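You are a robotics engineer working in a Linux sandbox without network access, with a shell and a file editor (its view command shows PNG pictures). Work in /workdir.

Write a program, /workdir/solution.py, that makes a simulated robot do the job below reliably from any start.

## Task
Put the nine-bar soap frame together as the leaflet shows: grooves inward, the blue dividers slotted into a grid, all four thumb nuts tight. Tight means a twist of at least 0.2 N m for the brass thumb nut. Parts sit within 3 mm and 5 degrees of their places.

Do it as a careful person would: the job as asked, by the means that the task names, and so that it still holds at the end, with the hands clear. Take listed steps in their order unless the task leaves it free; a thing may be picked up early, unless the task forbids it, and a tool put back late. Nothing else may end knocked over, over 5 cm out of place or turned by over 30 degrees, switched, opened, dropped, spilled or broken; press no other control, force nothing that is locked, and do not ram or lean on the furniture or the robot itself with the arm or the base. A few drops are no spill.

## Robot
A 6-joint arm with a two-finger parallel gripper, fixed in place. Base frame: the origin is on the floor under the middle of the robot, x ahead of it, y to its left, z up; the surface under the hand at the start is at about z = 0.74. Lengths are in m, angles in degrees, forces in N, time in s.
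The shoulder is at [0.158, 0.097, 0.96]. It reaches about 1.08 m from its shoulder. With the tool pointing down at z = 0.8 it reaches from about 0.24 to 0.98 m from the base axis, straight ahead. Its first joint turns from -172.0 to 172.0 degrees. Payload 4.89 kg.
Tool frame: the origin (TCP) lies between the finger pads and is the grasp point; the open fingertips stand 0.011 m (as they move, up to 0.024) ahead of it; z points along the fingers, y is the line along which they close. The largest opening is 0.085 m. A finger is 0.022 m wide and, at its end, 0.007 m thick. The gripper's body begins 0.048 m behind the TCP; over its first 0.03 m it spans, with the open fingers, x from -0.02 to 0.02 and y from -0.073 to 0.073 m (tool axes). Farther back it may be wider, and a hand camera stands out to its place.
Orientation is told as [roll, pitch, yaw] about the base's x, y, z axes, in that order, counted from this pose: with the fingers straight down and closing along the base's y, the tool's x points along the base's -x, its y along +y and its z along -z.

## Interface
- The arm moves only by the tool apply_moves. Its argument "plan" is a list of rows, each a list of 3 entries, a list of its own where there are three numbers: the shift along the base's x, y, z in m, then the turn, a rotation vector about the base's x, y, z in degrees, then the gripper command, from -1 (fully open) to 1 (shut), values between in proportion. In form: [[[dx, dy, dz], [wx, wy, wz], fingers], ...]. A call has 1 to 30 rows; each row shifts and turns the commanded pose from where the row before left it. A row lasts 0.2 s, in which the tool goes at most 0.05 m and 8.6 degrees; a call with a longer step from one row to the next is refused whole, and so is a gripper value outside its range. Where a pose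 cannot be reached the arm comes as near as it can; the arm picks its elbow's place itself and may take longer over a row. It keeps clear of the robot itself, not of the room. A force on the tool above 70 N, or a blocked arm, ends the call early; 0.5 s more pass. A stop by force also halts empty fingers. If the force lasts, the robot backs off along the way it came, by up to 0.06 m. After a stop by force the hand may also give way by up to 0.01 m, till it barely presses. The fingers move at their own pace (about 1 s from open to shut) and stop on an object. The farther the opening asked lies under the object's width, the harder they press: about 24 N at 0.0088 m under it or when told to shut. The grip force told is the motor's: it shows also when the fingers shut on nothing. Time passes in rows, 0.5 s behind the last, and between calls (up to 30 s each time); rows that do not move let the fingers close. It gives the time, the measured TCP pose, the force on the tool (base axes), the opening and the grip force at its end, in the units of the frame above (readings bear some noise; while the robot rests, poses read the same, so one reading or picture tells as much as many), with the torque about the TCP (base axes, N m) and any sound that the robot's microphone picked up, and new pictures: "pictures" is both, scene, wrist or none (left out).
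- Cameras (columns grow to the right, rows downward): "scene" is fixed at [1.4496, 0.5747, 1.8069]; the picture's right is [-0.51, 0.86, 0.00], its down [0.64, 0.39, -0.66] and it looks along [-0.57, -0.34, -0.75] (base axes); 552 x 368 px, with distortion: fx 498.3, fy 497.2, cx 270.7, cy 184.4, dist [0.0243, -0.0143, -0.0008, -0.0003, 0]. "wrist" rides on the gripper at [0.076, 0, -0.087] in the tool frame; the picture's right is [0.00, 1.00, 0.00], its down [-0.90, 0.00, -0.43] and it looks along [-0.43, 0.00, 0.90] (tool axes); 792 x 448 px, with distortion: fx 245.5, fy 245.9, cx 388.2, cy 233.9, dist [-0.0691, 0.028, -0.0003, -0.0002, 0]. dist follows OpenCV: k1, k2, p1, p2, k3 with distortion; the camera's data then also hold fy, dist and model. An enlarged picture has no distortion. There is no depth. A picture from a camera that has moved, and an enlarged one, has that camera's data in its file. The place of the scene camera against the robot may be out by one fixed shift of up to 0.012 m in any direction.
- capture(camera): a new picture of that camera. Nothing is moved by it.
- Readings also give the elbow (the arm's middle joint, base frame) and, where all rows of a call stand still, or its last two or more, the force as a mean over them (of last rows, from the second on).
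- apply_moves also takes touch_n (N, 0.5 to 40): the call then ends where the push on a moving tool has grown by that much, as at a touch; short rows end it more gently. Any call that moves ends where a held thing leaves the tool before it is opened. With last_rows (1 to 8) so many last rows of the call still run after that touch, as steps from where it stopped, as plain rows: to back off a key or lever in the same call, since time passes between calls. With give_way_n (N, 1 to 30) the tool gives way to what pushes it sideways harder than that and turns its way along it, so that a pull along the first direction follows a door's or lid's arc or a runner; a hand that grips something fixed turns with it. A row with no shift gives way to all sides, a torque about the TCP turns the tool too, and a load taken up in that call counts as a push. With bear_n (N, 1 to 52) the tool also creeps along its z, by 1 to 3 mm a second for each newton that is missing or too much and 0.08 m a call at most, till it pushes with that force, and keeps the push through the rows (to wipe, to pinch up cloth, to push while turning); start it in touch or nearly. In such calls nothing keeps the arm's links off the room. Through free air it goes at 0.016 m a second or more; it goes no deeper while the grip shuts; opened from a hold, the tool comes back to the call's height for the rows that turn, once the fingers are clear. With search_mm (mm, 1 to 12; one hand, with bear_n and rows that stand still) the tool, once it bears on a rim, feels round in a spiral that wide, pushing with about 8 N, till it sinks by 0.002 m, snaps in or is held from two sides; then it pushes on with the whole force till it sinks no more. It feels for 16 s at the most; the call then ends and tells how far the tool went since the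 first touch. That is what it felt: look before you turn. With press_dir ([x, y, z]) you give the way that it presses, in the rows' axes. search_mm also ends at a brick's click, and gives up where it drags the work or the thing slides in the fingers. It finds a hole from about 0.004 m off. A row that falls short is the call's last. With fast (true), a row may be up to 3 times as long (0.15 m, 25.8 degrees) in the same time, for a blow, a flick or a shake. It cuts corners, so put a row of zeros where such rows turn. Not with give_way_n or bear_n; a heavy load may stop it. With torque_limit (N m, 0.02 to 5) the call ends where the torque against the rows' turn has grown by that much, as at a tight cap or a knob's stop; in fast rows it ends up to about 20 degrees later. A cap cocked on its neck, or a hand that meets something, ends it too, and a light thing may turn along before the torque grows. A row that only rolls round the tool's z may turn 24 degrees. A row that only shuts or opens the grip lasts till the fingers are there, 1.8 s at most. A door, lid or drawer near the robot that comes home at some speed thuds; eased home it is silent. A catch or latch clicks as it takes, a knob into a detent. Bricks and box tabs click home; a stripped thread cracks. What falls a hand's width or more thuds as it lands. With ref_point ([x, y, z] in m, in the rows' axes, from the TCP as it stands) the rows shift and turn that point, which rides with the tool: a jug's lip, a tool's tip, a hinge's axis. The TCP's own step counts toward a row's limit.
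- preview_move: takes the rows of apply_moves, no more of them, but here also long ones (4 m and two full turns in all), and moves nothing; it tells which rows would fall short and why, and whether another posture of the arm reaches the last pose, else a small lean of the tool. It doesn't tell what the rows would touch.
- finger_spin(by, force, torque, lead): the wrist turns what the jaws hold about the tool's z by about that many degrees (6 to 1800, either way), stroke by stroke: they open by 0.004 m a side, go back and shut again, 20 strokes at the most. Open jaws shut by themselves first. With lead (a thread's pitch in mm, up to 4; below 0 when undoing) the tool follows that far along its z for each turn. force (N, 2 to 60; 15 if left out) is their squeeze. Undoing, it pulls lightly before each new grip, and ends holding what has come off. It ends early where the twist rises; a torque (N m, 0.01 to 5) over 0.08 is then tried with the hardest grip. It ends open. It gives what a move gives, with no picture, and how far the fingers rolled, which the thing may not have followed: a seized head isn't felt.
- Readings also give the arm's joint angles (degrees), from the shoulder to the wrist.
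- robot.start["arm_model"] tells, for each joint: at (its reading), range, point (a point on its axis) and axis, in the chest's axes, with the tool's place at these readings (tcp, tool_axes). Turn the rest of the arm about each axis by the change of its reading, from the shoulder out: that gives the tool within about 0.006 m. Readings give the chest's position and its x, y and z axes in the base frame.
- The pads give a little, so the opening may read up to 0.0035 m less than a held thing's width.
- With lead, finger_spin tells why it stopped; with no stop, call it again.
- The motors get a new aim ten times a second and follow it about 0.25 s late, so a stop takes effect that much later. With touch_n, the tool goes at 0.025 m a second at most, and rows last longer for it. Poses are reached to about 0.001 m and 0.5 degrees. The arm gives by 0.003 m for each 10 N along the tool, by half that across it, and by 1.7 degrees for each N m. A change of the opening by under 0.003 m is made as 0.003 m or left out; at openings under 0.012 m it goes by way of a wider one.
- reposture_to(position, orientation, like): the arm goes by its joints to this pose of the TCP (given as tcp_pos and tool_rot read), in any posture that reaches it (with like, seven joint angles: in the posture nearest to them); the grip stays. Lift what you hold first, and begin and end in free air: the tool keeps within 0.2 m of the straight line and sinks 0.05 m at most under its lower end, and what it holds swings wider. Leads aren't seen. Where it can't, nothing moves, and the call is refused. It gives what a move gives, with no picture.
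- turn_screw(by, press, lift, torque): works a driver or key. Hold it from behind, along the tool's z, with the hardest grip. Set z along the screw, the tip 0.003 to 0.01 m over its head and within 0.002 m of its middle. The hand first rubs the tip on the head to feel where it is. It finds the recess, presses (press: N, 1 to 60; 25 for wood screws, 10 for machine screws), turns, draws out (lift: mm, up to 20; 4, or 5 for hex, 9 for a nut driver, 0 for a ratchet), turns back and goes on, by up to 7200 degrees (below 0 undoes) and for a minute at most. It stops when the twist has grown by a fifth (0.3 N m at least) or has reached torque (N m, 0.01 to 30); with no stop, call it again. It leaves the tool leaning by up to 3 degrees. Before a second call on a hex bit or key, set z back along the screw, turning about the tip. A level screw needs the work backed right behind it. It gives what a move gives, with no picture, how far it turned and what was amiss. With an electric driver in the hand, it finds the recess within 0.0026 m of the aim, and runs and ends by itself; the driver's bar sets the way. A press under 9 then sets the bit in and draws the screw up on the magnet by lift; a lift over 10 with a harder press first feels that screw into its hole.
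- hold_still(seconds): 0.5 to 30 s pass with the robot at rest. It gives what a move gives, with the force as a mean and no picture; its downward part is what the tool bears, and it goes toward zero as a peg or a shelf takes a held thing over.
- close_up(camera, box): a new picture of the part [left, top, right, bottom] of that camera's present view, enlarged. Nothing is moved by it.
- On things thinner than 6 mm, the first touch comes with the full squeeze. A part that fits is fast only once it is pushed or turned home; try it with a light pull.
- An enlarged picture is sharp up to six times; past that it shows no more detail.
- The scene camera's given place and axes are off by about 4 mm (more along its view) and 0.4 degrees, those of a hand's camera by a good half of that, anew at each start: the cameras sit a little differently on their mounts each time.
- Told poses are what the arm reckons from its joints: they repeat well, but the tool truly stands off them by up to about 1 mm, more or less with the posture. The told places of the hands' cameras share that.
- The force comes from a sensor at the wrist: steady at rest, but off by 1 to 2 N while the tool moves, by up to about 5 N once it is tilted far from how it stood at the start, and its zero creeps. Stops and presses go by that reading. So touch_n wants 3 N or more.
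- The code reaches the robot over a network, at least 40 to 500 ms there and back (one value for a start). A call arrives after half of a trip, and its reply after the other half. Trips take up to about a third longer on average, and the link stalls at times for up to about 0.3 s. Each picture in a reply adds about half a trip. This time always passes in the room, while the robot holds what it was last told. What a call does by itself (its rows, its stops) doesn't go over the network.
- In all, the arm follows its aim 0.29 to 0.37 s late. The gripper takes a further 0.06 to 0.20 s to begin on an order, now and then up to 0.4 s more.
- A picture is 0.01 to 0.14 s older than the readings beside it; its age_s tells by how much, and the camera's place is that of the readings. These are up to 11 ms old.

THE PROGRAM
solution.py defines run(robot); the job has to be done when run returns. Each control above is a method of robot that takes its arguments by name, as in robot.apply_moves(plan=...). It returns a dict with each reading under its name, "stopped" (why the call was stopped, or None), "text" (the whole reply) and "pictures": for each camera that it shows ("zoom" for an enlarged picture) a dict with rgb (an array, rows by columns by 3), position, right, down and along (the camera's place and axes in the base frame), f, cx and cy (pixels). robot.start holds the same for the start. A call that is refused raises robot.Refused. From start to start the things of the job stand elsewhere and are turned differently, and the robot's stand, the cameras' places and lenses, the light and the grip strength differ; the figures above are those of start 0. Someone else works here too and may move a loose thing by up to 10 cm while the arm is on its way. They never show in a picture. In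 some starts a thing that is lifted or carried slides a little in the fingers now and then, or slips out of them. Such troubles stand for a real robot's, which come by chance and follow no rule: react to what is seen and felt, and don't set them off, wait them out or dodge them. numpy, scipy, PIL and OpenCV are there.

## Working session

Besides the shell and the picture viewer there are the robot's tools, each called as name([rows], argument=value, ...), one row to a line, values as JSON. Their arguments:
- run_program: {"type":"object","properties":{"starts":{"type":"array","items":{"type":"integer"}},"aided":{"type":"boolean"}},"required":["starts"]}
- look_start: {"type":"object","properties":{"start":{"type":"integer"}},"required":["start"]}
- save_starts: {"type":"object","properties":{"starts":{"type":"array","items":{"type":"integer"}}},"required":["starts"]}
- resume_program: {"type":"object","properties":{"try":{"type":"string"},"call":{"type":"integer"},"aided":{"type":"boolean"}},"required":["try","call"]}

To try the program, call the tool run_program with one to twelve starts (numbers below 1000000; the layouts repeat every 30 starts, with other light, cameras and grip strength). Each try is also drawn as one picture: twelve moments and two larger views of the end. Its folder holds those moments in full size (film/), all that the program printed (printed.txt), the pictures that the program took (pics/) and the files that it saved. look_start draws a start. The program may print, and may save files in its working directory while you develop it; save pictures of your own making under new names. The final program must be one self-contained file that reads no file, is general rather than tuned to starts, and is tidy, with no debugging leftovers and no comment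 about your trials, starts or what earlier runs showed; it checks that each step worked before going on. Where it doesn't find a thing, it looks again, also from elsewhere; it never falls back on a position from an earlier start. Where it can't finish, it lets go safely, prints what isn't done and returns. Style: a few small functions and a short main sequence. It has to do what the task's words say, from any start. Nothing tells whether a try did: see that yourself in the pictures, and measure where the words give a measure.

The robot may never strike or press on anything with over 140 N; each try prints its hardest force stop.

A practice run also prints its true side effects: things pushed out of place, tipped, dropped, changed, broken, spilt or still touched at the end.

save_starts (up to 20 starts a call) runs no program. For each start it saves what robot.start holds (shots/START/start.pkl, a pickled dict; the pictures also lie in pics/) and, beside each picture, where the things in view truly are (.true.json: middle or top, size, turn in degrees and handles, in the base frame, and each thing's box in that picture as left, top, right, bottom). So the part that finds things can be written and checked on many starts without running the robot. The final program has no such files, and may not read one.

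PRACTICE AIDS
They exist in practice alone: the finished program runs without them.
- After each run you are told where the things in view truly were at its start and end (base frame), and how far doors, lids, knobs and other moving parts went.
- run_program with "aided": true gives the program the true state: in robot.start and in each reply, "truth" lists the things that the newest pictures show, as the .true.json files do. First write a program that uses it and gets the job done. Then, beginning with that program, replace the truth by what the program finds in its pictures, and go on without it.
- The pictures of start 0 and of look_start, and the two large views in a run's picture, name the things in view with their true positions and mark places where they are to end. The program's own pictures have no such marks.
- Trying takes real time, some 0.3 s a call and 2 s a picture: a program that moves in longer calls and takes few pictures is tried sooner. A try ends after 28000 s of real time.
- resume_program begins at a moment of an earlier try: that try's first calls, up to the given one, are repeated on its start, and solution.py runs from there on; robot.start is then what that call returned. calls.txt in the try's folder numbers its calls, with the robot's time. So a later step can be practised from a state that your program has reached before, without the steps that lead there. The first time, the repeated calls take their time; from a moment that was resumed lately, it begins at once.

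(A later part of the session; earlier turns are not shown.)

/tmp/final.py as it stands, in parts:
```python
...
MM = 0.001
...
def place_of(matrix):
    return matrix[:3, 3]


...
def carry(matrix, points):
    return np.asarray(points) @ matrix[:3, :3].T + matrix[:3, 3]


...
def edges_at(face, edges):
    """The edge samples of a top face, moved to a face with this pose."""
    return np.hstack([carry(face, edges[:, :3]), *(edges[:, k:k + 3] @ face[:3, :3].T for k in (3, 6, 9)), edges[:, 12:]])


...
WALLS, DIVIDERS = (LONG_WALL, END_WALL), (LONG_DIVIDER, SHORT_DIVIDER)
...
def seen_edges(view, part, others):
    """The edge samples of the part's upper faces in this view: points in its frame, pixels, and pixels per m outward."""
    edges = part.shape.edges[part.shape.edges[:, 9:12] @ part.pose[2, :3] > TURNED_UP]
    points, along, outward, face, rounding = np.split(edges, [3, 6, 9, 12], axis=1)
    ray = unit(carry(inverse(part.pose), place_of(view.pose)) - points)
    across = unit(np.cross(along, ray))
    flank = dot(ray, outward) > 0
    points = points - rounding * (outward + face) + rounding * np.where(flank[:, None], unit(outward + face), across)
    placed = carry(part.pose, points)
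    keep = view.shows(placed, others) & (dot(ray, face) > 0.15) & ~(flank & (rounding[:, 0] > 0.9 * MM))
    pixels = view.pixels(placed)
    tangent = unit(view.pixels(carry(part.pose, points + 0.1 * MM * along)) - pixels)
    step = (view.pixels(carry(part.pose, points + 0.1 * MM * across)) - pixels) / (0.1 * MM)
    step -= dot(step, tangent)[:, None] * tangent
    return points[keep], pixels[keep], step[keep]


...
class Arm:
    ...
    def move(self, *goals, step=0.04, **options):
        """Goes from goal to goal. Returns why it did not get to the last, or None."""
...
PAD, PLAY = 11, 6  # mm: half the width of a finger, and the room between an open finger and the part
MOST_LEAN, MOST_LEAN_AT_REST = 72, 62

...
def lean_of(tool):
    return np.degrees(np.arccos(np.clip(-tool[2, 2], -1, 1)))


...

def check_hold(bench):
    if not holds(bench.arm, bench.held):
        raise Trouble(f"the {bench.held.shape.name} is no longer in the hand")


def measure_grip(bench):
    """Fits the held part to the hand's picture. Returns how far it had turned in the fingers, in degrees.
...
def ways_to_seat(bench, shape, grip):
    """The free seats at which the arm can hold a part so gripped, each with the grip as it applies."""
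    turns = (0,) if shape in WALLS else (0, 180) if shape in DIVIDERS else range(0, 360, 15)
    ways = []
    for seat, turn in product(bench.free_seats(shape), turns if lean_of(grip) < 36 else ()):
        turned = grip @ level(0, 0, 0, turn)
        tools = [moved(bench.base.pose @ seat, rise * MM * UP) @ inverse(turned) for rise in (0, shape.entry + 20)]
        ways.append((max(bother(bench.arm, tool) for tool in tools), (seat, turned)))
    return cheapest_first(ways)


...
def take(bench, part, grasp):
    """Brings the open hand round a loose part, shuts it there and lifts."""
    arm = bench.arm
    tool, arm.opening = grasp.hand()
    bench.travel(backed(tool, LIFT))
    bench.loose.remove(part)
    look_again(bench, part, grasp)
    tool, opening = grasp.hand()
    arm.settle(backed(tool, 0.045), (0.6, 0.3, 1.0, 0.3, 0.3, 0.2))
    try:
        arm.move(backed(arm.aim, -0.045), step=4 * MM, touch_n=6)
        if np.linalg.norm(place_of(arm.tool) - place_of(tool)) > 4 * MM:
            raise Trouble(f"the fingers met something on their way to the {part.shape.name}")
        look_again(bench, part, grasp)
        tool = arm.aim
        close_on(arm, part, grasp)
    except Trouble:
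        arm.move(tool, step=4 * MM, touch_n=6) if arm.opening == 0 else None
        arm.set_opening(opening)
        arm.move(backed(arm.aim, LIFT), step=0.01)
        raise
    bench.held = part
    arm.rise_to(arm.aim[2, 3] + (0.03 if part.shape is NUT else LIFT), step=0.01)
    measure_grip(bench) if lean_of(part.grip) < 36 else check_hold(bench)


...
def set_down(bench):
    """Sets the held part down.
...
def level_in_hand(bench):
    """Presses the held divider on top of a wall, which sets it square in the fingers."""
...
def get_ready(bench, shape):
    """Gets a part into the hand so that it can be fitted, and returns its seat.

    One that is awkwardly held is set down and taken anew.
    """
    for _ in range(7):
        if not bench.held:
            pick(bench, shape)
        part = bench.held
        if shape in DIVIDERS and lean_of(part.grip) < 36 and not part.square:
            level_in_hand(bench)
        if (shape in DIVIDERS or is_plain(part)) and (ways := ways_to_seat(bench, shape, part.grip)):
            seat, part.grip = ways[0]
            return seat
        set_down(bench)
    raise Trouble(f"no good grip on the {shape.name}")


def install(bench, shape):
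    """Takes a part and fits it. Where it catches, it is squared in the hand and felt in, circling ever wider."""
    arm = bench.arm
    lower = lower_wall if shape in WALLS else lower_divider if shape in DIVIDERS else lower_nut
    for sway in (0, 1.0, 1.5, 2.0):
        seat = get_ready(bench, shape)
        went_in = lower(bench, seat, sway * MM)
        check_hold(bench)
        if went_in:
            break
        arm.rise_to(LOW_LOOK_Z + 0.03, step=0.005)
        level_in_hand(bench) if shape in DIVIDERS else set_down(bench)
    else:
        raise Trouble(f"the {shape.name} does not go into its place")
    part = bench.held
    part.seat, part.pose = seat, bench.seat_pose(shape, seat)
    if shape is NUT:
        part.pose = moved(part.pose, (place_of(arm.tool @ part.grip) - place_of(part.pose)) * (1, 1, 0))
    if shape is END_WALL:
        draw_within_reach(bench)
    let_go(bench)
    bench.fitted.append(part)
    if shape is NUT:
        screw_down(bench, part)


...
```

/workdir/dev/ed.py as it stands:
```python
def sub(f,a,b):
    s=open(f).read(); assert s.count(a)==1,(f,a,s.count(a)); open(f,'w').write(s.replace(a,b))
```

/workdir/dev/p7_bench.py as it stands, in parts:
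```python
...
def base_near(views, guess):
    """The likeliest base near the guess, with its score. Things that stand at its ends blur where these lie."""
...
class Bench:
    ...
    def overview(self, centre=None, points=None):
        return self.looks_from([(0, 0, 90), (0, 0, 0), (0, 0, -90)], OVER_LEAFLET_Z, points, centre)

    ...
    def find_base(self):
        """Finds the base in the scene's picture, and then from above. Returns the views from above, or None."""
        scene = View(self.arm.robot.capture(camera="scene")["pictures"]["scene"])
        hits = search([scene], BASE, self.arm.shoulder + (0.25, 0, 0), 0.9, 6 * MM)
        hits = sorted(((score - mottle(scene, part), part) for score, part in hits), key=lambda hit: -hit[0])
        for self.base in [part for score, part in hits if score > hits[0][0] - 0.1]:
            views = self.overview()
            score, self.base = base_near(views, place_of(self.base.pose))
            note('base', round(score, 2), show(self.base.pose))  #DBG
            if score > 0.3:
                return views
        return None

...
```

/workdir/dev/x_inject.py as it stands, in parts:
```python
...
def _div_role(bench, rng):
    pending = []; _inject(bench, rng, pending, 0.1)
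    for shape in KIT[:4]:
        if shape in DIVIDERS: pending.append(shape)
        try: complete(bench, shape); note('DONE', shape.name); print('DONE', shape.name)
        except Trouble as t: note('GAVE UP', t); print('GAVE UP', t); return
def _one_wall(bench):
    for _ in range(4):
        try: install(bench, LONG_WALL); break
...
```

```bash
cd /workdir/dev; sed -n '193p;335p' /tmp/final.py; python3 - <<'EOF'
from ed import sub
sub('p2_shapes.py','''    return np.hstack([carry(face, edges[:, :3]), *(edges[:, k:k + 3] @ face[:3, :3].T for k in (3, 6, 9)), edges[:, 12:]])
''','''    directions = [edges[:, k:k + 3] @ face[:3, :3].T for k in (3, 6, 9)]
    return np.hstack([carry(face, edges[:, :3]), *directions, edges[:, 12:]])
''')
sub('p3_vision.py','''    """The edge samples of the part's upper faces in this view: points in its frame, pixels, and pixels per m outward."""''',
'''    """The edge samples of the part's upper faces in view: points in its frame, pixels, and pixels per m outward."""''')
sub('p8_job.py','''        arm.move(tool, step=4 * MM, touch_n=6) if arm.opening == 0 else None
''','''        if arm.opening == 0:
            arm.move(tool, step=4 * MM, touch_n=6)
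''')
sub('p8_job.py','''    measure_grip(bench) if lean_of(part.grip) < 36 else check_hold(bench)
''','''    check_hold(bench)
    if lean_of(part.grip) < MOST_LEAN_TO_FIT:
        measure_grip(bench)
''')
sub('p8_job.py','''        level_in_hand(bench) if shape in DIVIDERS else set_down(bench)
''','''        if shape in DIVIDERS:
            level_in_hand(bench)
        else:
            set_down(bench)
''')
sub('p8_job.py','turns if lean_of(grip) < 36 else ()','turns if lean_of(grip) < MOST_LEAN_TO_FIT else ()')
sub('p8_job.py','lean_of(part.grip) < 36 and not part.square','lean_of(part.grip) < MOST_LEAN_TO_FIT and not part.square')
sub('p6_plan.py','MOST_LEAN, MOST_LEAN_AT_REST = 72, 62','MOST_LEAN, MOST_LEAN_AT_REST, MOST_LEAN_TO_FIT = 72, 62, 36')
sub('p7_bench.py','''        for self.base in [part for score, part in hits if score > hits[0][0] - 0.1]:
            views = self.overview()
            score, self.base = base_near(views, place_of(self.base.pose))
''','''        for guess in [part for score, part in hits if score > hits[0][0] - 0.1]:
            self.base = guess
            views = self.overview()
            score, self.base = base_near(views, place_of(guess.pose))
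''')
EOF
grep -n " if .* else None$" p*.py; python3 build.py x_log.py; cat fake.py | head -80
```

```text
    return np.hstack([carry(face, edges[:, :3]), *(edges[:, k:k + 3] @ face[:3, :3].T for k in (3, 6, 9)), edges[:, 12:]])
    """The edge samples of the part's upper faces in this view: points in its frame, pixels, and pixels per m outward."""
p6_plan.py:234:    return drags[0] if drags else None
2036 lines
import sys; sys.path.insert(0,'..')
import lib; from lib import *; from truthlib import *
from multiprocessing import Pool
NAMES={'long wall':LONG_WALL,'end wall':END_WALL,'long divider strip':LONG_DIVIDER,'short divider strip':SHORT_DIVIDER,'brass thumb nut':NUT,'frame base':BASE}
LEAF={1:(.759,-.294,173),4:(.789,-.287,173),6:(.788,-.346,-179),7:(.829,-.302,-176),9:(.884,-.478,180)}
class Fake:
    class Refused(Exception): pass
    def __init__(s,k):
        s.start=start(k); s.r=dict(s.start); s.T=Arm(s).tool; s.t=0; s.worst={}; s.bench=None; s.calls=0; s.nutz=[]
    def reply(s,stopped=None,**k):
        s.calls+=1
        return dict(tcp_pos=place_of(s.T).copy(),tool_rot=Rotation.from_matrix((s.T@POINTING_DOWN)[:3,:3]).as_euler('xyz',degrees=True),grip_width=s.w,stopped=stopped,gripper_force=0,ft_force=0,wrist_torque=0,**k)
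    def rec(s,key,v,tag):
        if v<s.worst.get(key,(9,))[0]: s.worst[key]=(v,tag)
    def apply_moves(s,plan,**o):
        assert 1<=len(plan)<=30
        b=s.bench; fn=[f.name for f in __import__('traceback').extract_stack()]; tag=[f for f in fn if f in('approach','pick','take','hover','set_down','inspect','screw_down','survey','press_home','level_in_hand','lower_wall','lower_divider','lower_nut','let_go','withdraw','start_afresh','complete','drag_clear','install')][-1]
        for sh,tu,g in plan:
            assert np.linalg.norm(sh)<=.05 and np.linalg.norm(tu)<=8.6,(sh,tu)
            s.T=moved(s.T,sh,tu); s.t+=.2
            s.w=.0425*(1-g)
            if g==1 and (b.held or tag=='take'): s.w=b.held.width if b.held else s.part.width
            p=b.arm.posture(s.T); s.rec('slack',p.slack,tag); s.rec('roll',(172-abs(p.roll))/1000,tag)
            pts=carry(s.T,hand_points(s.w))
            if s.leaf:
                s.rec('leaf',s.leaf.distance(pts).min(),tag); s.rec('leaflink',s.leaf.distance(p.links).min()-LINK_RADIUS,tag)
            if b.held:
                h=Part(b.held.shape,s.T@b.held.grip); hp=h.corners(0,(0,-h.shape.size[2])); hp=np.vstack([through([hp[i],hp[j]],.01) for i,j in((1,5),(3,7),(1,3),(5,7))])
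                if s.leaf: s.rec('leafheld',s.leaf.distance(hp).min(),tag+' '+h.shape.name)
                for o_ in b.loose: s.rec('held-loose',o_.box().distance(hp).min(),tag+' '+h.shape.name)
                if b.held.shape is NUT and 'carry_round' in fn and 'travel' not in fn:
                    for o_ in b.fitted+b.loose+b.holder: s.rec('nut-in-hand',o_.box().distance(pts).min(),o_.shape.name); s.rec('nut-in',o_.box().distance(hp).min(),o_.shape.name)
                if b.held.shape is NUT and 'carry_round' in fn and 'travel' in fn: s.nutz.append(hp[:,2].min())
                if 'travel' in fn:
                    for o_ in b.fitted: s.rec('held-fitted',o_.box().distance(hp).min(),tag+' '+h.shape.name)
            if 'travel' in fn:
                for o_ in b.loose+b.fitted+b.holder: s.rec('hand',o_.box().distance(pts).min(),tag+' '+o_.shape.name+str(np.round(carry(inverse(b.base.pose),place_of(s.T))/MM)))
        s.t+=.9
        return s.reply()
    def finger_spin(s,**k): s.w=.039; s.w=.039; return s.reply('rose to the torque asked',**{'fingers rolled':0,'strokes':0})
    def capture(s,camera): return s.start
    def close_up(s,camera,box):
        assert box[2]>box[0] and box[3]>box[1] and min(box)>=0 and box[2]<=792 and box[3]<=448,box
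        c=s.T@s.bench.eye.seat; s.t+=.3
        return {'pictures':{'zoom':dict(rgb=np.zeros((8,8,3)),position=c[:3,3],right=c[:3,0],down=c[:3,1],along=c[:3,2],f=300,cx=4,cy=4)}}
def job(k):
    th=things(k); R=Fake(k); out=[]
    def parts(shape): return [Part(shape,level(*t['centre'][:2],TABLE_Z+shape.rest*MM,t['yaw'])) for t in th if NAMES.get(t['name']) is shape]
    L=[(*t['centre'][:2],t['yaw']) for t in th if t['name']=='leaflet'] or ([LEAF[k]] if k in LEAF else [])
    face=pose(turn=(LEAFLET_SLOPE,0,0))@pose((0,LEAFLET.size[1]*MM/2,0))
    leaf=[Part(LEAFLET,level(x,y,TABLE_Z,yaw)@pose((0,-.0965,0))@face) for x,y,yaw in L]; R.leaf=leaf[0].box() if leaf else None
    lib.fit=lib.match_of=lambda *a,**k:np.ones(2); lib.mottle=lambda *a:0; lib.find_leaflet=lambda *a:leaf; lib.soap_points=lambda *a:np.zeros((0,3))
    lib.search=lambda views,shape,*a,**k:[(1,p) for p in parts(shape)]
    def note(*a):
        if a[0]=='approach' and (n.append(0) or len(n)%2): out.append('%s%s'%(a[1][0]+a[1].split()[1][0],'' if not any(a[2]) or 'div' in a[1] and not a[2][2] and a[2][0] in (0,-15) else str(a[2]).replace(' ','')+a[3].replace('room ','r').replace(' cost ','c')))
        if a[0] in('dragged','  high'): out.append(str(a[:2]))
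    n=[]
    lib.note=note; lib.print=lambda *a:None if 'together' in a[0] else out.append(' '.join(map(str,a))[:80])
    B=lib.Bench; pk=lib.take
    def bench(r): R.bench=B(r); R.w=.03; return R.bench
    def pick(b,part,g): R.part=part; pk(b,part,g)
    lib.Bench=bench; lib.take=pick
    try: lib.run(R)
    finally: lib.Bench=B; lib.take=pk
    out.append('nutz mean %.0f max %.0f'%((np.mean(R.nutz)-.74)/MM,(max(R.nutz)-.74)/MM))
    return '%d t=%.0f n=%d %s\n      %s'%(k,R.t,R.calls,' '.join(out)[:330],' '.join('%s %.0f(%s)'%(a,v/MM,t) for a,(v,t) in R.worst.items() if v<{'slack':.003,'roll':.002}.get(a,.008)))
if __name__=='__main__':
    for o in Pool(2).imap(job,[int(a) for a in sys.argv[1:]] or range(30)): print(o.rstrip(),flush=True)
```

```bash
cd /workdir/dev; export OMP_NUM_THREADS=1 OPENBLAS_NUM_THREADS=1; sed -i 's/^    lib.search=lambda views,shape,\*a,\*\*k:\[(1,p) for p in parts(shape)\]/&; lib.base_near=lambda *a:(1,parts(BASE)[0])/' fake.py; python3 fake.py 0 9 17 28 2>&1 | cut -c1-250
```

```text
0 t=619 n=210 lw lw(0,8,6)r20c11 lw ew ew ld ld sd sd tn tn tn tn nutz mean 32 max 40
9 t=628 n=213 lw(0,-20,0)r9c22 lw(30,-36,12)r9c48 lw ew ('dragged', np.float64(0.03999617420600742)) ew ld ld sd sd tn tn tn tn nutz mean 51 max 100
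      slack 2(set_down)
17 t=622 n=212 lw lw ew ew(0,4,-6)r7c10 ew ld ld sd sd tn tn tn tn nutz mean 32 max 40
28 t=584 n=199 lw lw ew ew ld ld sd sd tn tn tn tn nutz mean 35 max 50
```

run_program(starts=[77,83,84,85,86,87,88,89,90,91,92,93])

```text
start 77: the program ran to its end; ended at 1544 s after 397 calls; force stops 0; side effects: none; picture: runs/036_start77/film.png
truly, at the start (base frame, m): frame base middle [0.586, 0.35, 0.779], turned -46.0 degrees; long wall middle [0.442, 0.483, 0.765], turned -133.0 degrees; end wall middle [0.672, 0.549, 0.765], turned 125.0 degrees; long divider strip middle [0.716, 0.211, 0.78], turned 44.0 degrees; short divider strip middle [0.762, 0.163, 0.78], turned 44.0 degrees; long wall middle [0.513, 0.642, 0.765], turned 46.0 degrees; end wall middle [0.722, 0.417, 0.765], turned 142.0 degrees; long divider strip middle [0.74, 0.187, 0.78], turned 44.0 degrees; short divider strip middle [0.786, 0.138, 0.78], turned 44.0 degrees; brass thumb nut middle [0.313, 0.566, 0.748], turned 140.0 degrees; brass thumb nut middle [0.469, 0.232, 0.748], turned -109.0 degrees; brass thumb nut middle [0.376, 0.335, 0.748], turned -178.0 degrees; brass thumb nut middle [0.568, 0.169, 0.748], turned 136.0 degrees; rose clay soap bar middle [0.204, 0.602, 0.77], turned -47.0 degrees; rose clay soap bar middle [0.164, 0.558, 0.77], turned -44.0 degrees; rose clay soap bar middle [0.243, 0.648, 0.77], turned -46.0 degrees
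truly, at the end (base frame, m): frame base middle [0.585, 0.35, 0.779], turned -46.0 degrees; long wall middle [0.649, 0.41, 0.781], turned 134.0 degrees; end wall middle [0.663, 0.268, 0.781], turned 44.0 degrees; long divider strip middle [0.604, 0.367, 0.788], turned 134.0 degrees; short divider strip middle [0.61, 0.324, 0.788], turned 44.0 degrees; long wall middle [0.522, 0.288, 0.781], turned -46.0 degrees; end wall middle [0.507, 0.43, 0.781], turned -136.0 degrees; long divider strip middle [0.567, 0.331, 0.788], turned 134.0 degrees; short divider strip middle [0.562, 0.375, 0.788], turned 44.0 degrees; brass thumb nut middle [0.558, 0.505, 0.814], turned 87.0 degrees; brass thumb nut middle [0.74, 0.316, 0.814], turned -154.0 degrees; brass thumb nut middle [0.431, 0.383, 0.814], turned 171.0 degrees; brass thumb nut middle [0.613, 0.194, 0.814], turned 115.0 degrees; divider holder middle [0.75, 0.176, 0.752], turned -47.0 degrees; leaflet middle [0.869, 0.573, 0.873], turned -43.0 degrees
The frame is together, and all four thumb nuts are tight.

start 83: the program ran to its end; ended at 1566 s after 445 calls; force stops 0; side effects: none; picture: runs/036_start83/film.png
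truly, at the start (base frame, m): frame base middle [0.69, -0.003, 0.779], turned 180.0 degrees; long wall middle [0.892, 0.0, 0.765], turned 85.0 degrees; end wall middle [0.821, -0.186, 0.765], turned 172.0 degrees; long divider strip middle [0.5, 0.039, 0.78], turned -92.0 degrees; short divider strip middle [0.433, 0.041, 0.78], turned -92.0 degrees; long wall middle [0.988, 0.002, 0.765], turned -101.0 degrees; end wall middle [0.458, -0.182, 0.765], turned 29.0 degrees; long divider strip middle [0.466, 0.04, 0.78], turned -92.0 degrees; short divider strip middle [0.399, 0.043, 0.78], turned -92.0 degrees; brass thumb nut middle [0.574, 0.137, 0.748], turned 119.0 degrees; brass thumb nut middle [0.727, 0.149, 0.748], turned 38.0 degrees; brass thumb nut middle [0.63, 0.136, 0.748], turned -152.0 degrees; brass thumb nut middle [0.568, 0.187, 0.748], turned 74.0 degrees; divider holder middle [0.449, 0.041, 0.752], turned 178.0 degrees; leaflet middle [0.654, -0.36, 0.873], turned 176.0 degrees
truly, at the end (base frame, m): frame base middle [0.69, -0.003, 0.779], turned -180.0 degrees; long wall middle [0.691, -0.091, 0.781], turned 0.0 degrees; end wall middle [0.577, -0.003, 0.781], turned -90.0 degrees; long divider strip middle [0.691, -0.029, 0.788], turned -180.0 degrees; short divider strip middle [0.655, -0.003, 0.788], turned -90.0 degrees; long wall middle [0.689, 0.086, 0.781], turned -180.0 degrees; end wall middle [0.803, -0.003, 0.781], turned 90.0 degrees; long divider strip middle [0.69, 0.024, 0.788], turned -180.0 degrees; short divider strip middle [0.725, -0.002, 0.788], turned -90.0 degrees; brass thumb nut middle [0.559, -0.091, 0.814], turned 69.0 degrees; brass thumb nut middle [0.82, 0.086, 0.814], turned 6.0 degrees; brass thumb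 nut middle [0.558, 0.085, 0.814], turned 178.0 degrees; brass thumb nut middle [0.821, -0.09, 0.814], turned 15.0 degrees; divider holder middle [0.452, 0.041, 0.752], turned 178.0 degrees; leaflet middle [0.654, -0.36, 0.873], turned 176.0 degrees
Trouble: the thumb nut is no longer where it was seen
The frame is together, and all four thumb nuts are tight.

start 84: the program ran to its end; ended at 1857 s after 509 calls; force stops 0; side effects: none; picture: runs/036_start84/film.png
truly, at the start (base frame, m): frame base middle [0.749, -0.032, 0.779], turned 176.0 degrees; long wall middle [0.94, 0.002, 0.765], turned 90.0 degrees; end wall middle [0.898, -0.178, 0.765], turned 180.0 degrees; long divider strip middle [0.557, -0.006, 0.78], turned -87.0 degrees; short divider strip middle [0.491, -0.009, 0.78], turned -87.0 degrees; long wall middle [1.012, 0.017, 0.765], turned 81.0 degrees; end wall middle [0.495, -0.176, 0.765], turned 11.0 degrees; long divider strip middle [0.523, -0.007, 0.78], turned -87.0 degrees; short divider strip middle [0.457, -0.011, 0.78], turned -87.0 degrees; brass thumb nut middle [0.602, 0.108, 0.748], turned 173.0 degrees; brass thumb nut middle [0.661, 0.162, 0.748], turned -67.0 degrees; brass thumb nut middle [0.425, 0.123, 0.748], turned 175.0 degrees; brass thumb nut middle [0.841, 0.153, 0.748], turned -90.0 degrees; leaflet middle [0.672, -0.34, 0.873], turned -173.0 degrees
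truly, at the end (base frame, m): frame base middle [0.749, -0.031, 0.779], turned 176.0 degrees; long wall middle [0.743, -0.118, 0.781], turned -4.0 degrees; end wall middle [0.637, -0.022, 0.781], turned -94.0 degrees; long divider strip middle [0.748, -0.056, 0.788], turned 176.0 degrees; short divider strip middle [0.715, -0.028, 0.788], turned -94.0 degrees; long wall middle [0.755, 0.057, 0.781], turned 176.0 degrees; end wall middle [0.861, -0.038, 0.781], turned 86.0 degrees; long divider strip middle [0.752, -0.004, 0.788], turned 176.0 degrees; short divider strip middle [0.784, -0.033, 0.788], turned -94.0 degrees; brass thumb nut middle [0.625, 0.066, 0.814], turned 136.0 degrees; brass thumb nut middle [0.873, -0.128, 0.814], turned -34.0 degrees; brass thumb nut middle [0.612, -0.11, 0.814], turned 129.0 degrees; brass thumb nut middle [0.886, 0.047, 0.814], turned -129.0 degrees; divider holder middle [0.51, -0.008, 0.752], turned -178.0 degrees; leaflet middle [0.672, -0.34, 0.873], turned -173.0 degrees; rose clay soap bar middle [1.179, -0.04, 0.77], turned -178.0 degrees
Trouble: the long divider is no longer in the hand
Trouble: the arm was stopped on its way: stopped in row 11: the held thing left the tool; the commanded pose is now the measured one
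Trouble: the arm was stopped on its way: stopped in row 4: the held thing left the tool; the commanded pose is now the measured one
Trouble: the arm was stopped on its way: stopped in row 24: the held thing left the tool; the commanded pose is now the measured one
The frame is together, and all four thumb nuts are tight.

start 85: the program ran to its end; ended at 1593 s after 427 calls; force stops 0; side effects: none; picture: runs/036_start85/film.png
truly, at the start (base frame, m): frame base middle [0.769, 0.018, 0.779], turned -179.0 degrees; long wall middle [1.077, 0.081, 0.765], turned 77.0 degrees; end wall middle [0.985, -0.168, 0.765], turned -7.0 degrees; long divider strip middle [0.549, 0.054, 0.78], turned -88.0 degrees; short divider strip middle [0.482, 0.051, 0.78], turned -88.0 degrees; long wall middle [0.999, 0.039, 0.765], turned 87.0 degrees; end wall middle [0.53, -0.114, 0.765], turned -179.0 degrees; long divider strip middle [0.515, 0.053, 0.78], turned -88.0 degrees; short divider strip middle [0.448, 0.05, 0.78], turned -88.0 degrees; brass thumb nut middle [0.606, 0.167, 0.748], turned 90.0 degrees; brass thumb nut middle [0.697, -0.134, 0.748], turned 140.0 degrees; brass thumb nut middle [0.767, 0.207, 0.748], turned -84.0 degrees; brass thumb nut middle [0.673, 0.231, 0.748], turned -82.0 degrees; divider holder middle [0.498, 0.052, 0.752], turned -178.0 degrees
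truly, at the end (base frame, m): frame base middle [0.768, 0.018, 0.779], turned -179.0 degrees; long wall middle [0.766, 0.107, 0.781], turned -179.0 degrees; end wall middle [0.881, 0.021, 0.781], turned 91.0 degrees; long divider strip middle [0.768, 0.045, 0.788], turned 1.0 degrees; short divider strip middle [0.734, 0.018, 0.788], turned -89.0 degrees; long wall middle [0.77, -0.069, 0.781], turned 1.0 degrees; end wall middle [0.656, 0.016, 0.781], turned -89.0 degrees; long divider strip middle [0.769, -0.007, 0.788], turned 1.0 degrees; short divider strip middle [0.803, 0.02, 0.788], turned -89.0 degrees; brass thumb nut middle [0.635, 0.103, 0.814], turned 76.0 degrees; brass thumb nut middle [0.639, -0.073, 0.814], turned 108.0 degrees; brass thumb nut middle [0.897, 0.109, 0.814], turned -122.0 degrees; brass thumb nut middle [0.901, -0.067, 0.814], turned -107.0 degrees; leaflet middle [0.773, -0.317, 0.873], turned 179.0 degrees; divider holder middle [0.499, 0.052, 0.752], turned -178.0 degrees; rose clay soap bar middle [1.179, 0.01, 0.77], turned -178.0 degrees
The frame is together, and all four thumb nuts are tight.

start 86: the program ran to its end; ended at 1513 s after 382 calls; force stops 0; side effects: none; picture: runs/036_start86/film.png
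truly, at the start (base frame, m): frame base middle [0.742, -0.011, 0.779], turned -177.0 degrees; long wall middle [0.964, 0.0, 0.765], turned 82.0 degrees; end wall middle [0.834, -0.205, 0.765], turned -2.0 degrees; long divider strip middle [0.555, 0.007, 0.78], turned -91.0 degrees; short divider strip middle [0.488, 0.008, 0.78], turned -91.0 degrees; long wall middle [1.069, -0.049, 0.765], turned -99.0 degrees; end wall middle [0.59, -0.165, 0.765], turned 4.0 degrees; long divider strip middle [0.521, 0.008, 0.78], turned -91.0 degrees; short divider strip middle [0.454, 0.008, 0.78], turned -91.0 degrees; brass thumb nut middle [0.948, 0.189, 0.748], turned 176.0 degrees; brass thumb nut middle [0.809, 0.161, 0.748], turned -63.0 degrees; brass thumb nut middle [0.736, 0.14, 0.748], turned -174.0 degrees; brass thumb nut middle [0.552, 0.156, 0.748], turned -177.0 degrees; divider holder middle [0.504, 0.008, 0.752], turned 179.0 degrees; leaflet middle [0.7, -0.345, 0.873], turned 178.0 degrees
truly, at the end (base frame, m): frame base middle [0.741, -0.011, 0.779], turned -177.0 degrees; long wall middle [0.747, -0.099, 0.781], turned 3.0 degrees; end wall middle [0.629, -0.017, 0.781], turned -87.0 degrees; long divider strip middle [0.743, -0.037, 0.788], turned -177.0 degrees; short divider strip middle [0.706, -0.013, 0.788], turned -87.0 degrees; long wall middle [0.736, 0.077, 0.781], turned -177.0 degrees; end wall middle [0.854, -0.005, 0.781], turned 94.0 degrees; long divider strip middle [0.74, 0.015, 0.788], turned -177.0 degrees; short divider strip middle [0.776, -0.009, 0.788], turned -87.0 degrees; brass thumb nut middle [0.615, -0.107, 0.814], turned 105.0 degrees; brass thumb nut middle [0.877, -0.091, 0.814], turned -138.0 degrees; brass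 thumb nut middle [0.867, 0.084, 0.814], turned 147.0 degrees; brass thumb nut middle [0.605, 0.069, 0.814], turned 147.0 degrees; divider holder middle [0.506, 0.008, 0.752], turned 179.0 degrees; leaflet middle [0.7, -0.345, 0.873], turned 178.0 degrees
The frame is together, and all four thumb nuts are tight.

start 87: the program ran to its end; ended at 1462 s after 390 calls; force stops 0; side effects: none; picture: runs/036_start87/film.png
truly, at the start (base frame, m): frame base middle [0.808, -0.015, 0.779], turned -178.0 degrees; long wall middle [0.994, -0.013, 0.765], turned 92.0 degrees; end wall middle [0.824, -0.201, 0.765], turned -174.0 degrees; long divider strip middle [0.603, -0.032, 0.78], turned -81.0 degrees; short divider strip middle [0.537, -0.043, 0.78], turned -81.0 degrees; long wall middle [1.055, -0.147, 0.765], turned -86.0 degrees; end wall middle [0.626, -0.219, 0.765], turned -178.0 degrees; long divider strip middle [0.57, -0.038, 0.78], turned -81.0 degrees; short divider strip middle [0.504, -0.048, 0.78], turned -81.0 degrees; brass thumb nut middle [0.966, 0.181, 0.748], turned 134.0 degrees; brass thumb nut middle [0.898, 0.139, 0.748], turned -107.0 degrees; brass thumb nut middle [0.787, 0.149, 0.748], turned -153.0 degrees; brass thumb nut middle [0.527, 0.101, 0.748], turned 178.0 degrees; divider holder middle [0.553, -0.04, 0.752], turned -171.0 degrees; leaflet middle [0.769, -0.358, 0.873], turned -176.0 degrees
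truly, at the end (base frame, m): frame base middle [0.808, -0.015, 0.779], turned -178.0 degrees; long wall middle [0.811, -0.102, 0.781], turned 2.0 degrees; end wall middle [0.696, -0.018, 0.781], turned -88.0 degrees; long divider strip middle [0.809, -0.04, 0.788], turned -178.0 degrees; short divider strip middle [0.774, -0.016, 0.788], turned -88.0 degrees; long wall middle [0.805, 0.074, 0.781], turned -178.0 degrees; end wall middle [0.92, -0.011, 0.781], turned 92.0 degrees; long divider strip middle [0.807, 0.012, 0.788], turned 2.0 degrees; short divider strip middle [0.843, -0.012, 0.788], turned -88.0 degrees; brass thumb nut middle [0.942, -0.098, 0.814], turned 98.0 degrees; brass thumb nut middle [0.935, 0.078, 0.814], turned -135.0 degrees; brass thumb nut middle [0.674, 0.069, 0.814], turned 168.0 degrees; brass thumb nut middle [0.68, -0.107, 0.814], turned 139.0 degrees; divider holder middle [0.556, -0.04, 0.752], turned -171.0 degrees; leaflet middle [0.769, -0.358, 0.873], turned -176.0 degrees; rose clay soap bar middle [1.229, -0.04, 0.77], turned -178.0 degrees
The frame is together, and all four thumb nuts are tight.

start 88: the program ran to its end; ended at 1433 s after 375 calls; force stops 0; side effects: none; picture: runs/036_start88/film.png
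truly, at the start (base frame, m): frame base middle [0.582, 0.216, 0.779], turned -47.0 degrees; long wall middle [0.472, 0.356, 0.765], turned -135.0 degrees; end wall middle [0.696, 0.341, 0.765], turned -73.0 degrees; long divider strip middle [0.719, 0.098, 0.78], turned 46.0 degrees; short divider strip middle [0.767, 0.051, 0.78], turned 46.0 degrees; long wall middle [0.379, 0.36, 0.765], turned -138.0 degrees; end wall middle [0.836, 0.223, 0.765], turned -60.0 degrees; long divider strip middle [0.744, 0.074, 0.78], turned 46.0 degrees; short divider strip middle [0.791, 0.028, 0.78], turned 46.0 degrees; brass thumb nut middle [0.371, 0.455, 0.748], turned 173.0 degrees; brass thumb nut middle [0.509, 0.089, 0.748], turned 125.0 degrees; brass thumb nut middle [0.39, 0.179, 0.748], turned 145.0 degrees; brass thumb nut middle [0.598, -0.048, 0.748], turned 43.0 degrees; rose clay soap bar middle [0.332, 0.587, 0.77], turned -45.0 degrees; rose clay soap bar middle [0.29, 0.544, 0.77], turned -43.0 degrees; rose clay soap bar middle [0.371, 0.634, 0.77], turned -47.0 degrees
truly, at the end (base frame, m): frame base middle [0.582, 0.216, 0.779], turned -47.0 degrees; long wall middle [0.518, 0.156, 0.781], turned -47.0 degrees; end wall middle [0.658, 0.134, 0.781], turned 43.0 degrees; long divider strip middle [0.564, 0.198, 0.788], turned -47.0 degrees; short divider strip middle [0.607, 0.191, 0.788], turned 43.0 degrees; long wall middle [0.647, 0.276, 0.781], turned 133.0 degrees; end wall middle [0.506, 0.299, 0.781], turned -137.0 degrees; long divider strip middle [0.601, 0.234, 0.788], turned 133.0 degrees; short divider strip middle [0.559, 0.242, 0.788], turned 43.0 degrees; brass thumb nut middle [0.557, 0.372, 0.814], turned 121.0 degrees; brass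 thumb nut middle [0.606, 0.06, 0.814], turned 123.0 degrees; brass thumb nut middle [0.428, 0.252, 0.814], turned 128.0 degrees; brass thumb nut middle [0.735, 0.18, 0.814], turned 83.0 degrees; divider holder middle [0.754, 0.064, 0.752], turned -45.0 degrees; leaflet middle [0.862, 0.43, 0.873], turned -39.0 degrees
The frame is together, and all four thumb nuts are tight.

start 89: the program ran to its end; ended at 1470 s after 375 calls; force stops 0; side effects: none; picture: runs/036_start89/film.png
truly, at the start (base frame, m): frame base middle [0.742, -0.059, 0.779], turned 176.0 degrees; long wall middle [0.95, -0.042, 0.765], turned 88.0 degrees; end wall middle [0.864, -0.228, 0.765], turned -9.0 degrees; long divider strip middle [0.519, -0.078, 0.78], turned -89.0 degrees; short divider strip middle [0.452, -0.079, 0.78], turned -89.0 degrees; long wall middle [0.999, -0.099, 0.765], turned 89.0 degrees; end wall middle [0.556, -0.222, 0.765], turned 172.0 degrees; long divider strip middle [0.485, -0.079, 0.78], turned -89.0 degrees; short divider strip middle [0.418, -0.08, 0.78], turned -89.0 degrees; brass thumb nut middle [0.663, 0.084, 0.748], turned 138.0 degrees; brass thumb nut middle [0.77, 0.082, 0.748], turned -82.0 degrees; brass thumb nut middle [0.515, 0.114, 0.748], turned -175.0 degrees; brass thumb nut middle [0.819, 0.114, 0.748], turned 25.0 degrees; divider holder middle [0.468, -0.079, 0.752], turned -179.0 degrees
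truly, at the end (base frame, m): frame base middle [0.742, -0.059, 0.779], turned 176.0 degrees; long wall middle [0.737, -0.148, 0.781], turned -4.0 degrees; end wall middle [0.856, -0.067, 0.781], turned 86.0 degrees; long divider strip middle [0.746, -0.034, 0.788], turned -4.0 degrees; short divider strip middle [0.709, -0.057, 0.788], turned -94.0 degrees; long wall middle [0.749, 0.028, 0.781], turned 176.0 degrees; end wall middle [0.631, -0.053, 0.781], turned -93.0 degrees; long divider strip middle [0.742, -0.086, 0.788], turned 176.0 degrees; short divider strip middle [0.779, -0.062, 0.788], turned -94.0 degrees; brass thumb nut middle [0.617, 0.037, 0.814], turned 104.0 degrees; brass thumb nut middle [0.879, 0.02, 0.814], turned -122.0 degrees; brass thumb nut middle [0.606, -0.138, 0.814], turned 129.0 degrees; brass thumb nut middle [0.867, -0.155, 0.814], turned -46.0 degrees; divider holder middle [0.471, -0.079, 0.752], turned -179.0 degrees; leaflet middle [0.662, -0.403, 0.873], turned 179.0 degrees
The frame is together, and all four thumb nuts are tight.

start 90: the program ran to its end; ended at 1452 s after 397 calls; force stops 0; side effects: none; picture: runs/036_start90/film.png
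truly, at the start (base frame, m): frame base middle [0.694, 0.068, 0.779], turned 177.0 degrees; long wall middle [0.903, 0.129, 0.765], turned 93.0 degrees; end wall middle [0.893, -0.103, 0.765], turned 176.0 degrees; long divider strip middle [0.485, 0.083, 0.78], turned -94.0 degrees; short divider strip middle [0.418, 0.088, 0.78], turned -94.0 degrees; long wall middle [1.004, 0.155, 0.765], turned 68.0 degrees; end wall middle [0.422, -0.074, 0.765], turned 11.0 degrees; long divider strip middle [0.451, 0.086, 0.78], turned -94.0 degrees; short divider strip middle [0.384, 0.091, 0.78], turned -94.0 degrees; brass thumb nut middle [0.743, 0.214, 0.748], turned -160.0 degrees; brass thumb nut middle [0.446, 0.251, 0.748], turned 159.0 degrees; brass thumb nut middle [0.576, 0.263, 0.748], turned 24.0 degrees; brass thumb nut middle [0.509, 0.245, 0.748], turned 71.0 degrees; divider holder middle [0.434, 0.087, 0.752], turned 176.0 degrees; leaflet middle [0.652, -0.242, 0.873], turned -179.0 degrees
truly, at the end (base frame, m): frame base middle [0.694, 0.068, 0.779], turned 177.0 degrees; long wall middle [0.689, -0.02, 0.781], turned -3.0 degrees; end wall middle [0.582, 0.074, 0.781], turned -93.0 degrees; long divider strip middle [0.696, 0.095, 0.788], turned -3.0 degrees; short divider strip middle [0.659, 0.07, 0.788], turned -93.0 degrees; long wall middle [0.699, 0.156, 0.781], turned 177.0 degrees; end wall middle [0.806, 0.063, 0.781], turned 87.0 degrees; long divider strip middle [0.693, 0.043, 0.788], turned 177.0 degrees; short divider strip middle [0.729, 0.067, 0.788], turned -93.0 degrees; brass thumb nut middle [0.829, 0.149, 0.814], turned 166.0 degrees; brass thumb nut middle [0.82, -0.026, 0.814], turned 119.0 degrees; brass thumb nut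 middle [0.558, -0.012, 0.814], turned -33.0 degrees; brass thumb nut middle [0.568, 0.163, 0.814], turned 32.0 degrees; leaflet middle [0.652, -0.242, 0.873], turned -179.0 degrees; divider holder middle [0.436, 0.087, 0.752], turned 176.0 degrees
The frame is together, and all four thumb nuts are tight.

start 91: the program ran to its end; ended at 1598 s after 446 calls; force stops 0; side effects: none; picture: runs/036_start91/film.png
truly, at the start (base frame, m): frame base middle [0.785, 0.023, 0.779], turned -179.0 degrees; long wall middle [0.974, 0.051, 0.765], turned 90.0 degrees; end wall middle [0.941, -0.14, 0.765], turned 2.0 degrees; long divider strip middle [0.593, 0.037, 0.78], turned -97.0 degrees; short divider strip middle [0.526, 0.045, 0.78], turned -97.0 degrees; long wall middle [1.131, 0.044, 0.765], turned 98.0 degrees; end wall middle [0.601, -0.104, 0.765], turned 178.0 degrees; long divider strip middle [0.559, 0.041, 0.78], turned -97.0 degrees; short divider strip middle [0.493, 0.049, 0.78], turned -97.0 degrees; brass thumb nut middle [1.059, 0.06, 0.748], turned -146.0 degrees; brass thumb nut middle [0.882, 0.176, 0.748], turned -16.0 degrees; brass thumb nut middle [0.714, 0.209, 0.748], turned -41.0 degrees; brass thumb nut middle [0.562, 0.212, 0.748], turned 3.0 degrees; divider holder middle [0.542, 0.043, 0.752], turned 173.0 degrees
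truly, at the end (base frame, m): frame base middle [0.785, 0.023, 0.779], turned -179.0 degrees; long wall middle [0.787, -0.065, 0.781], turned 1.0 degrees; end wall middle [0.899, 0.024, 0.781], turned 90.0 degrees; long divider strip middle [0.786, 0.049, 0.788], turned 0.0 degrees; short divider strip middle [0.752, 0.024, 0.788], turned -89.0 degrees; long wall middle [0.785, 0.112, 0.781], turned -180.0 degrees; end wall middle [0.674, 0.023, 0.781], turned -89.0 degrees; long divider strip middle [0.787, -0.003, 0.788], turned -180.0 degrees; short divider strip middle [0.821, 0.024, 0.788], turned -89.0 degrees; brass thumb nut middle [0.917, -0.064, 0.814], turned 179.0 degrees; brass thumb nut middle [0.915, 0.112, 0.814], turned -39.0 degrees; brass thumb nut middle [0.653, 0.11, 0.814], turned -82.0 degrees; brass thumb nut middle [0.655, -0.066, 0.814], turned -7.0 degrees; divider holder middle [0.545, 0.042, 0.752], turned 174.0 degrees; leaflet middle [0.759, -0.294, 0.873], turned 173.0 degrees
Trouble: the thumb nut is no longer where it was seen
The frame is together, and all four thumb nuts are tight.

start 92: the program ran to its end; ended at 1923 s after 492 calls; force stops 0; side effects: none; picture: runs/036_start92/film.png
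truly, at the start (base frame, m): frame base middle [0.728, 0.042, 0.779], turned 180.0 degrees; long wall middle [0.95, 0.072, 0.765], turned 87.0 degrees; end wall middle [1.072, -0.086, 0.765], turned 79.0 degrees; long divider strip middle [0.53, 0.037, 0.78], turned -90.0 degrees; short divider strip middle [0.463, 0.037, 0.78], turned -90.0 degrees; long wall middle [1.01, 0.04, 0.765], turned 90.0 degrees; end wall middle [0.609, -0.106, 0.765], turned 175.0 degrees; long divider strip middle [0.496, 0.037, 0.78], turned -90.0 degrees; short divider strip middle [0.429, 0.037, 0.78], turned -90.0 degrees; brass thumb nut middle [0.777, -0.102, 0.748], turned 120.0 degrees; brass thumb nut middle [0.836, 0.205, 0.748], turned -143.0 degrees; brass thumb nut middle [0.542, 0.216, 0.748], turned -71.0 degrees; brass thumb nut middle [0.727, 0.204, 0.748], turned 82.0 degrees; leaflet middle [0.724, -0.26, 0.873], turned -176.0 degrees; divider holder middle [0.479, 0.037, 0.752], turned -180.0 degrees
truly, at the end (base frame, m): frame base middle [0.728, 0.043, 0.779], turned 180.0 degrees; long wall middle [0.727, -0.045, 0.781], turned 0.0 degrees; end wall middle [0.841, 0.043, 0.781], turned 90.0 degrees; long divider strip middle [0.728, 0.07, 0.788], turned 0.0 degrees; short divider strip middle [0.693, 0.043, 0.788], turned -90.0 degrees; long wall middle [0.728, 0.131, 0.781], turned 180.0 degrees; end wall middle [0.615, 0.044, 0.781], turned -90.0 degrees; long divider strip middle [0.728, 0.017, 0.788], turned 180.0 degrees; short divider strip middle [0.762, 0.044, 0.788], turned -90.0 degrees; brass thumb nut middle [0.858, -0.046, 0.814], turned 95.0 degrees; brass thumb nut middle [0.859, 0.13, 0.814], turned 160.0 degrees; brass thumb nut middle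 [0.597, 0.131, 0.814], turned -105.0 degrees; brass thumb nut middle [0.596, -0.045, 0.814], turned -13.0 degrees; leaflet middle [0.724, -0.26, 0.873], turned -176.0 degrees; divider holder middle [0.481, 0.037, 0.752], turned -180.0 degrees
Trouble: the arm was stopped on its way: stopped in row 4: the held thing left the tool; the commanded pose is now the measured one
Trouble: the arm was stopped on its way: stopped in row 6: the held thing left the tool; the commanded pose is now the measured one
Trouble: the thumb nut is no longer in the hand
The frame is together, and all four thumb nuts are tight.

start 93: the program ran to its end; ended at 1971 s after 493 calls; force stops 0; side effects: none; picture: runs/036_start93/film.png
truly, at the start (base frame, m): frame base middle [0.74, 0.047, 0.779], turned 180.0 degrees; long wall middle [1.104, 0.024, 0.765], turned -92.0 degrees; end wall middle [0.765, -0.116, 0.765], turned -8.0 degrees; long divider strip middle [0.55, 0.111, 0.78], turned -96.0 degrees; short divider strip middle [0.483, 0.117, 0.78], turned -96.0 degrees; long wall middle [1.042, 0.036, 0.765], turned 82.0 degrees; end wall middle [0.515, -0.101, 0.765], turned 4.0 degrees; long divider strip middle [0.516, 0.114, 0.78], turned -96.0 degrees; short divider strip middle [0.449, 0.121, 0.78], turned -96.0 degrees; brass thumb nut middle [0.967, 0.051, 0.748], turned 167.0 degrees; brass thumb nut middle [0.833, 0.196, 0.748], turned -23.0 degrees; brass thumb nut middle [0.929, 0.203, 0.748], turned -33.0 degrees; brass thumb nut middle [0.924, -0.065, 0.748], turned 41.0 degrees; divider holder middle [0.499, 0.116, 0.752], turned 174.0 degrees; leaflet middle [0.78, -0.319, 0.873], turned 176.0 degrees
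truly, at the end (base frame, m): frame base middle [0.74, 0.048, 0.779], turned 180.0 degrees; long wall middle [0.741, 0.136, 0.781], turned 180.0 degrees; end wall middle [0.629, 0.049, 0.781], turned -90.0 degrees; long divider strip middle [0.741, 0.075, 0.788], turned 0.0 degrees; short divider strip middle [0.706, 0.048, 0.788], turned -90.0 degrees; long wall middle [0.741, -0.04, 0.781], turned 0.0 degrees; end wall middle [0.853, 0.048, 0.781], turned 90.0 degrees; long divider strip middle [0.741, 0.022, 0.788], turned 0.0 degrees; short divider strip middle [0.776, 0.048, 0.788], turned -90.0 degrees; brass thumb nut middle [0.609, -0.04, 0.814], turned -165.0 degrees; brass thumb nut middle [0.871, 0.136, 0.814], turned -69.0 degrees; brass thumb nut middle [0.871, -0.04, 0.814], turned -79.0 degrees; brass thumb nut middle [0.609, 0.136, 0.814], turned -133.0 degrees; divider holder middle [0.501, 0.116, 0.752], turned 174.0 degrees; leaflet middle [0.78, -0.319, 0.873], turned 176.0 degrees
Trouble: the arm was stopped on its way: stopped in row 12: the held thing left the tool; the commanded pose is now the measured one
Trouble: the thumb nut is no longer in the hand
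The frame is together, and all four thumb nuts are tight.
```

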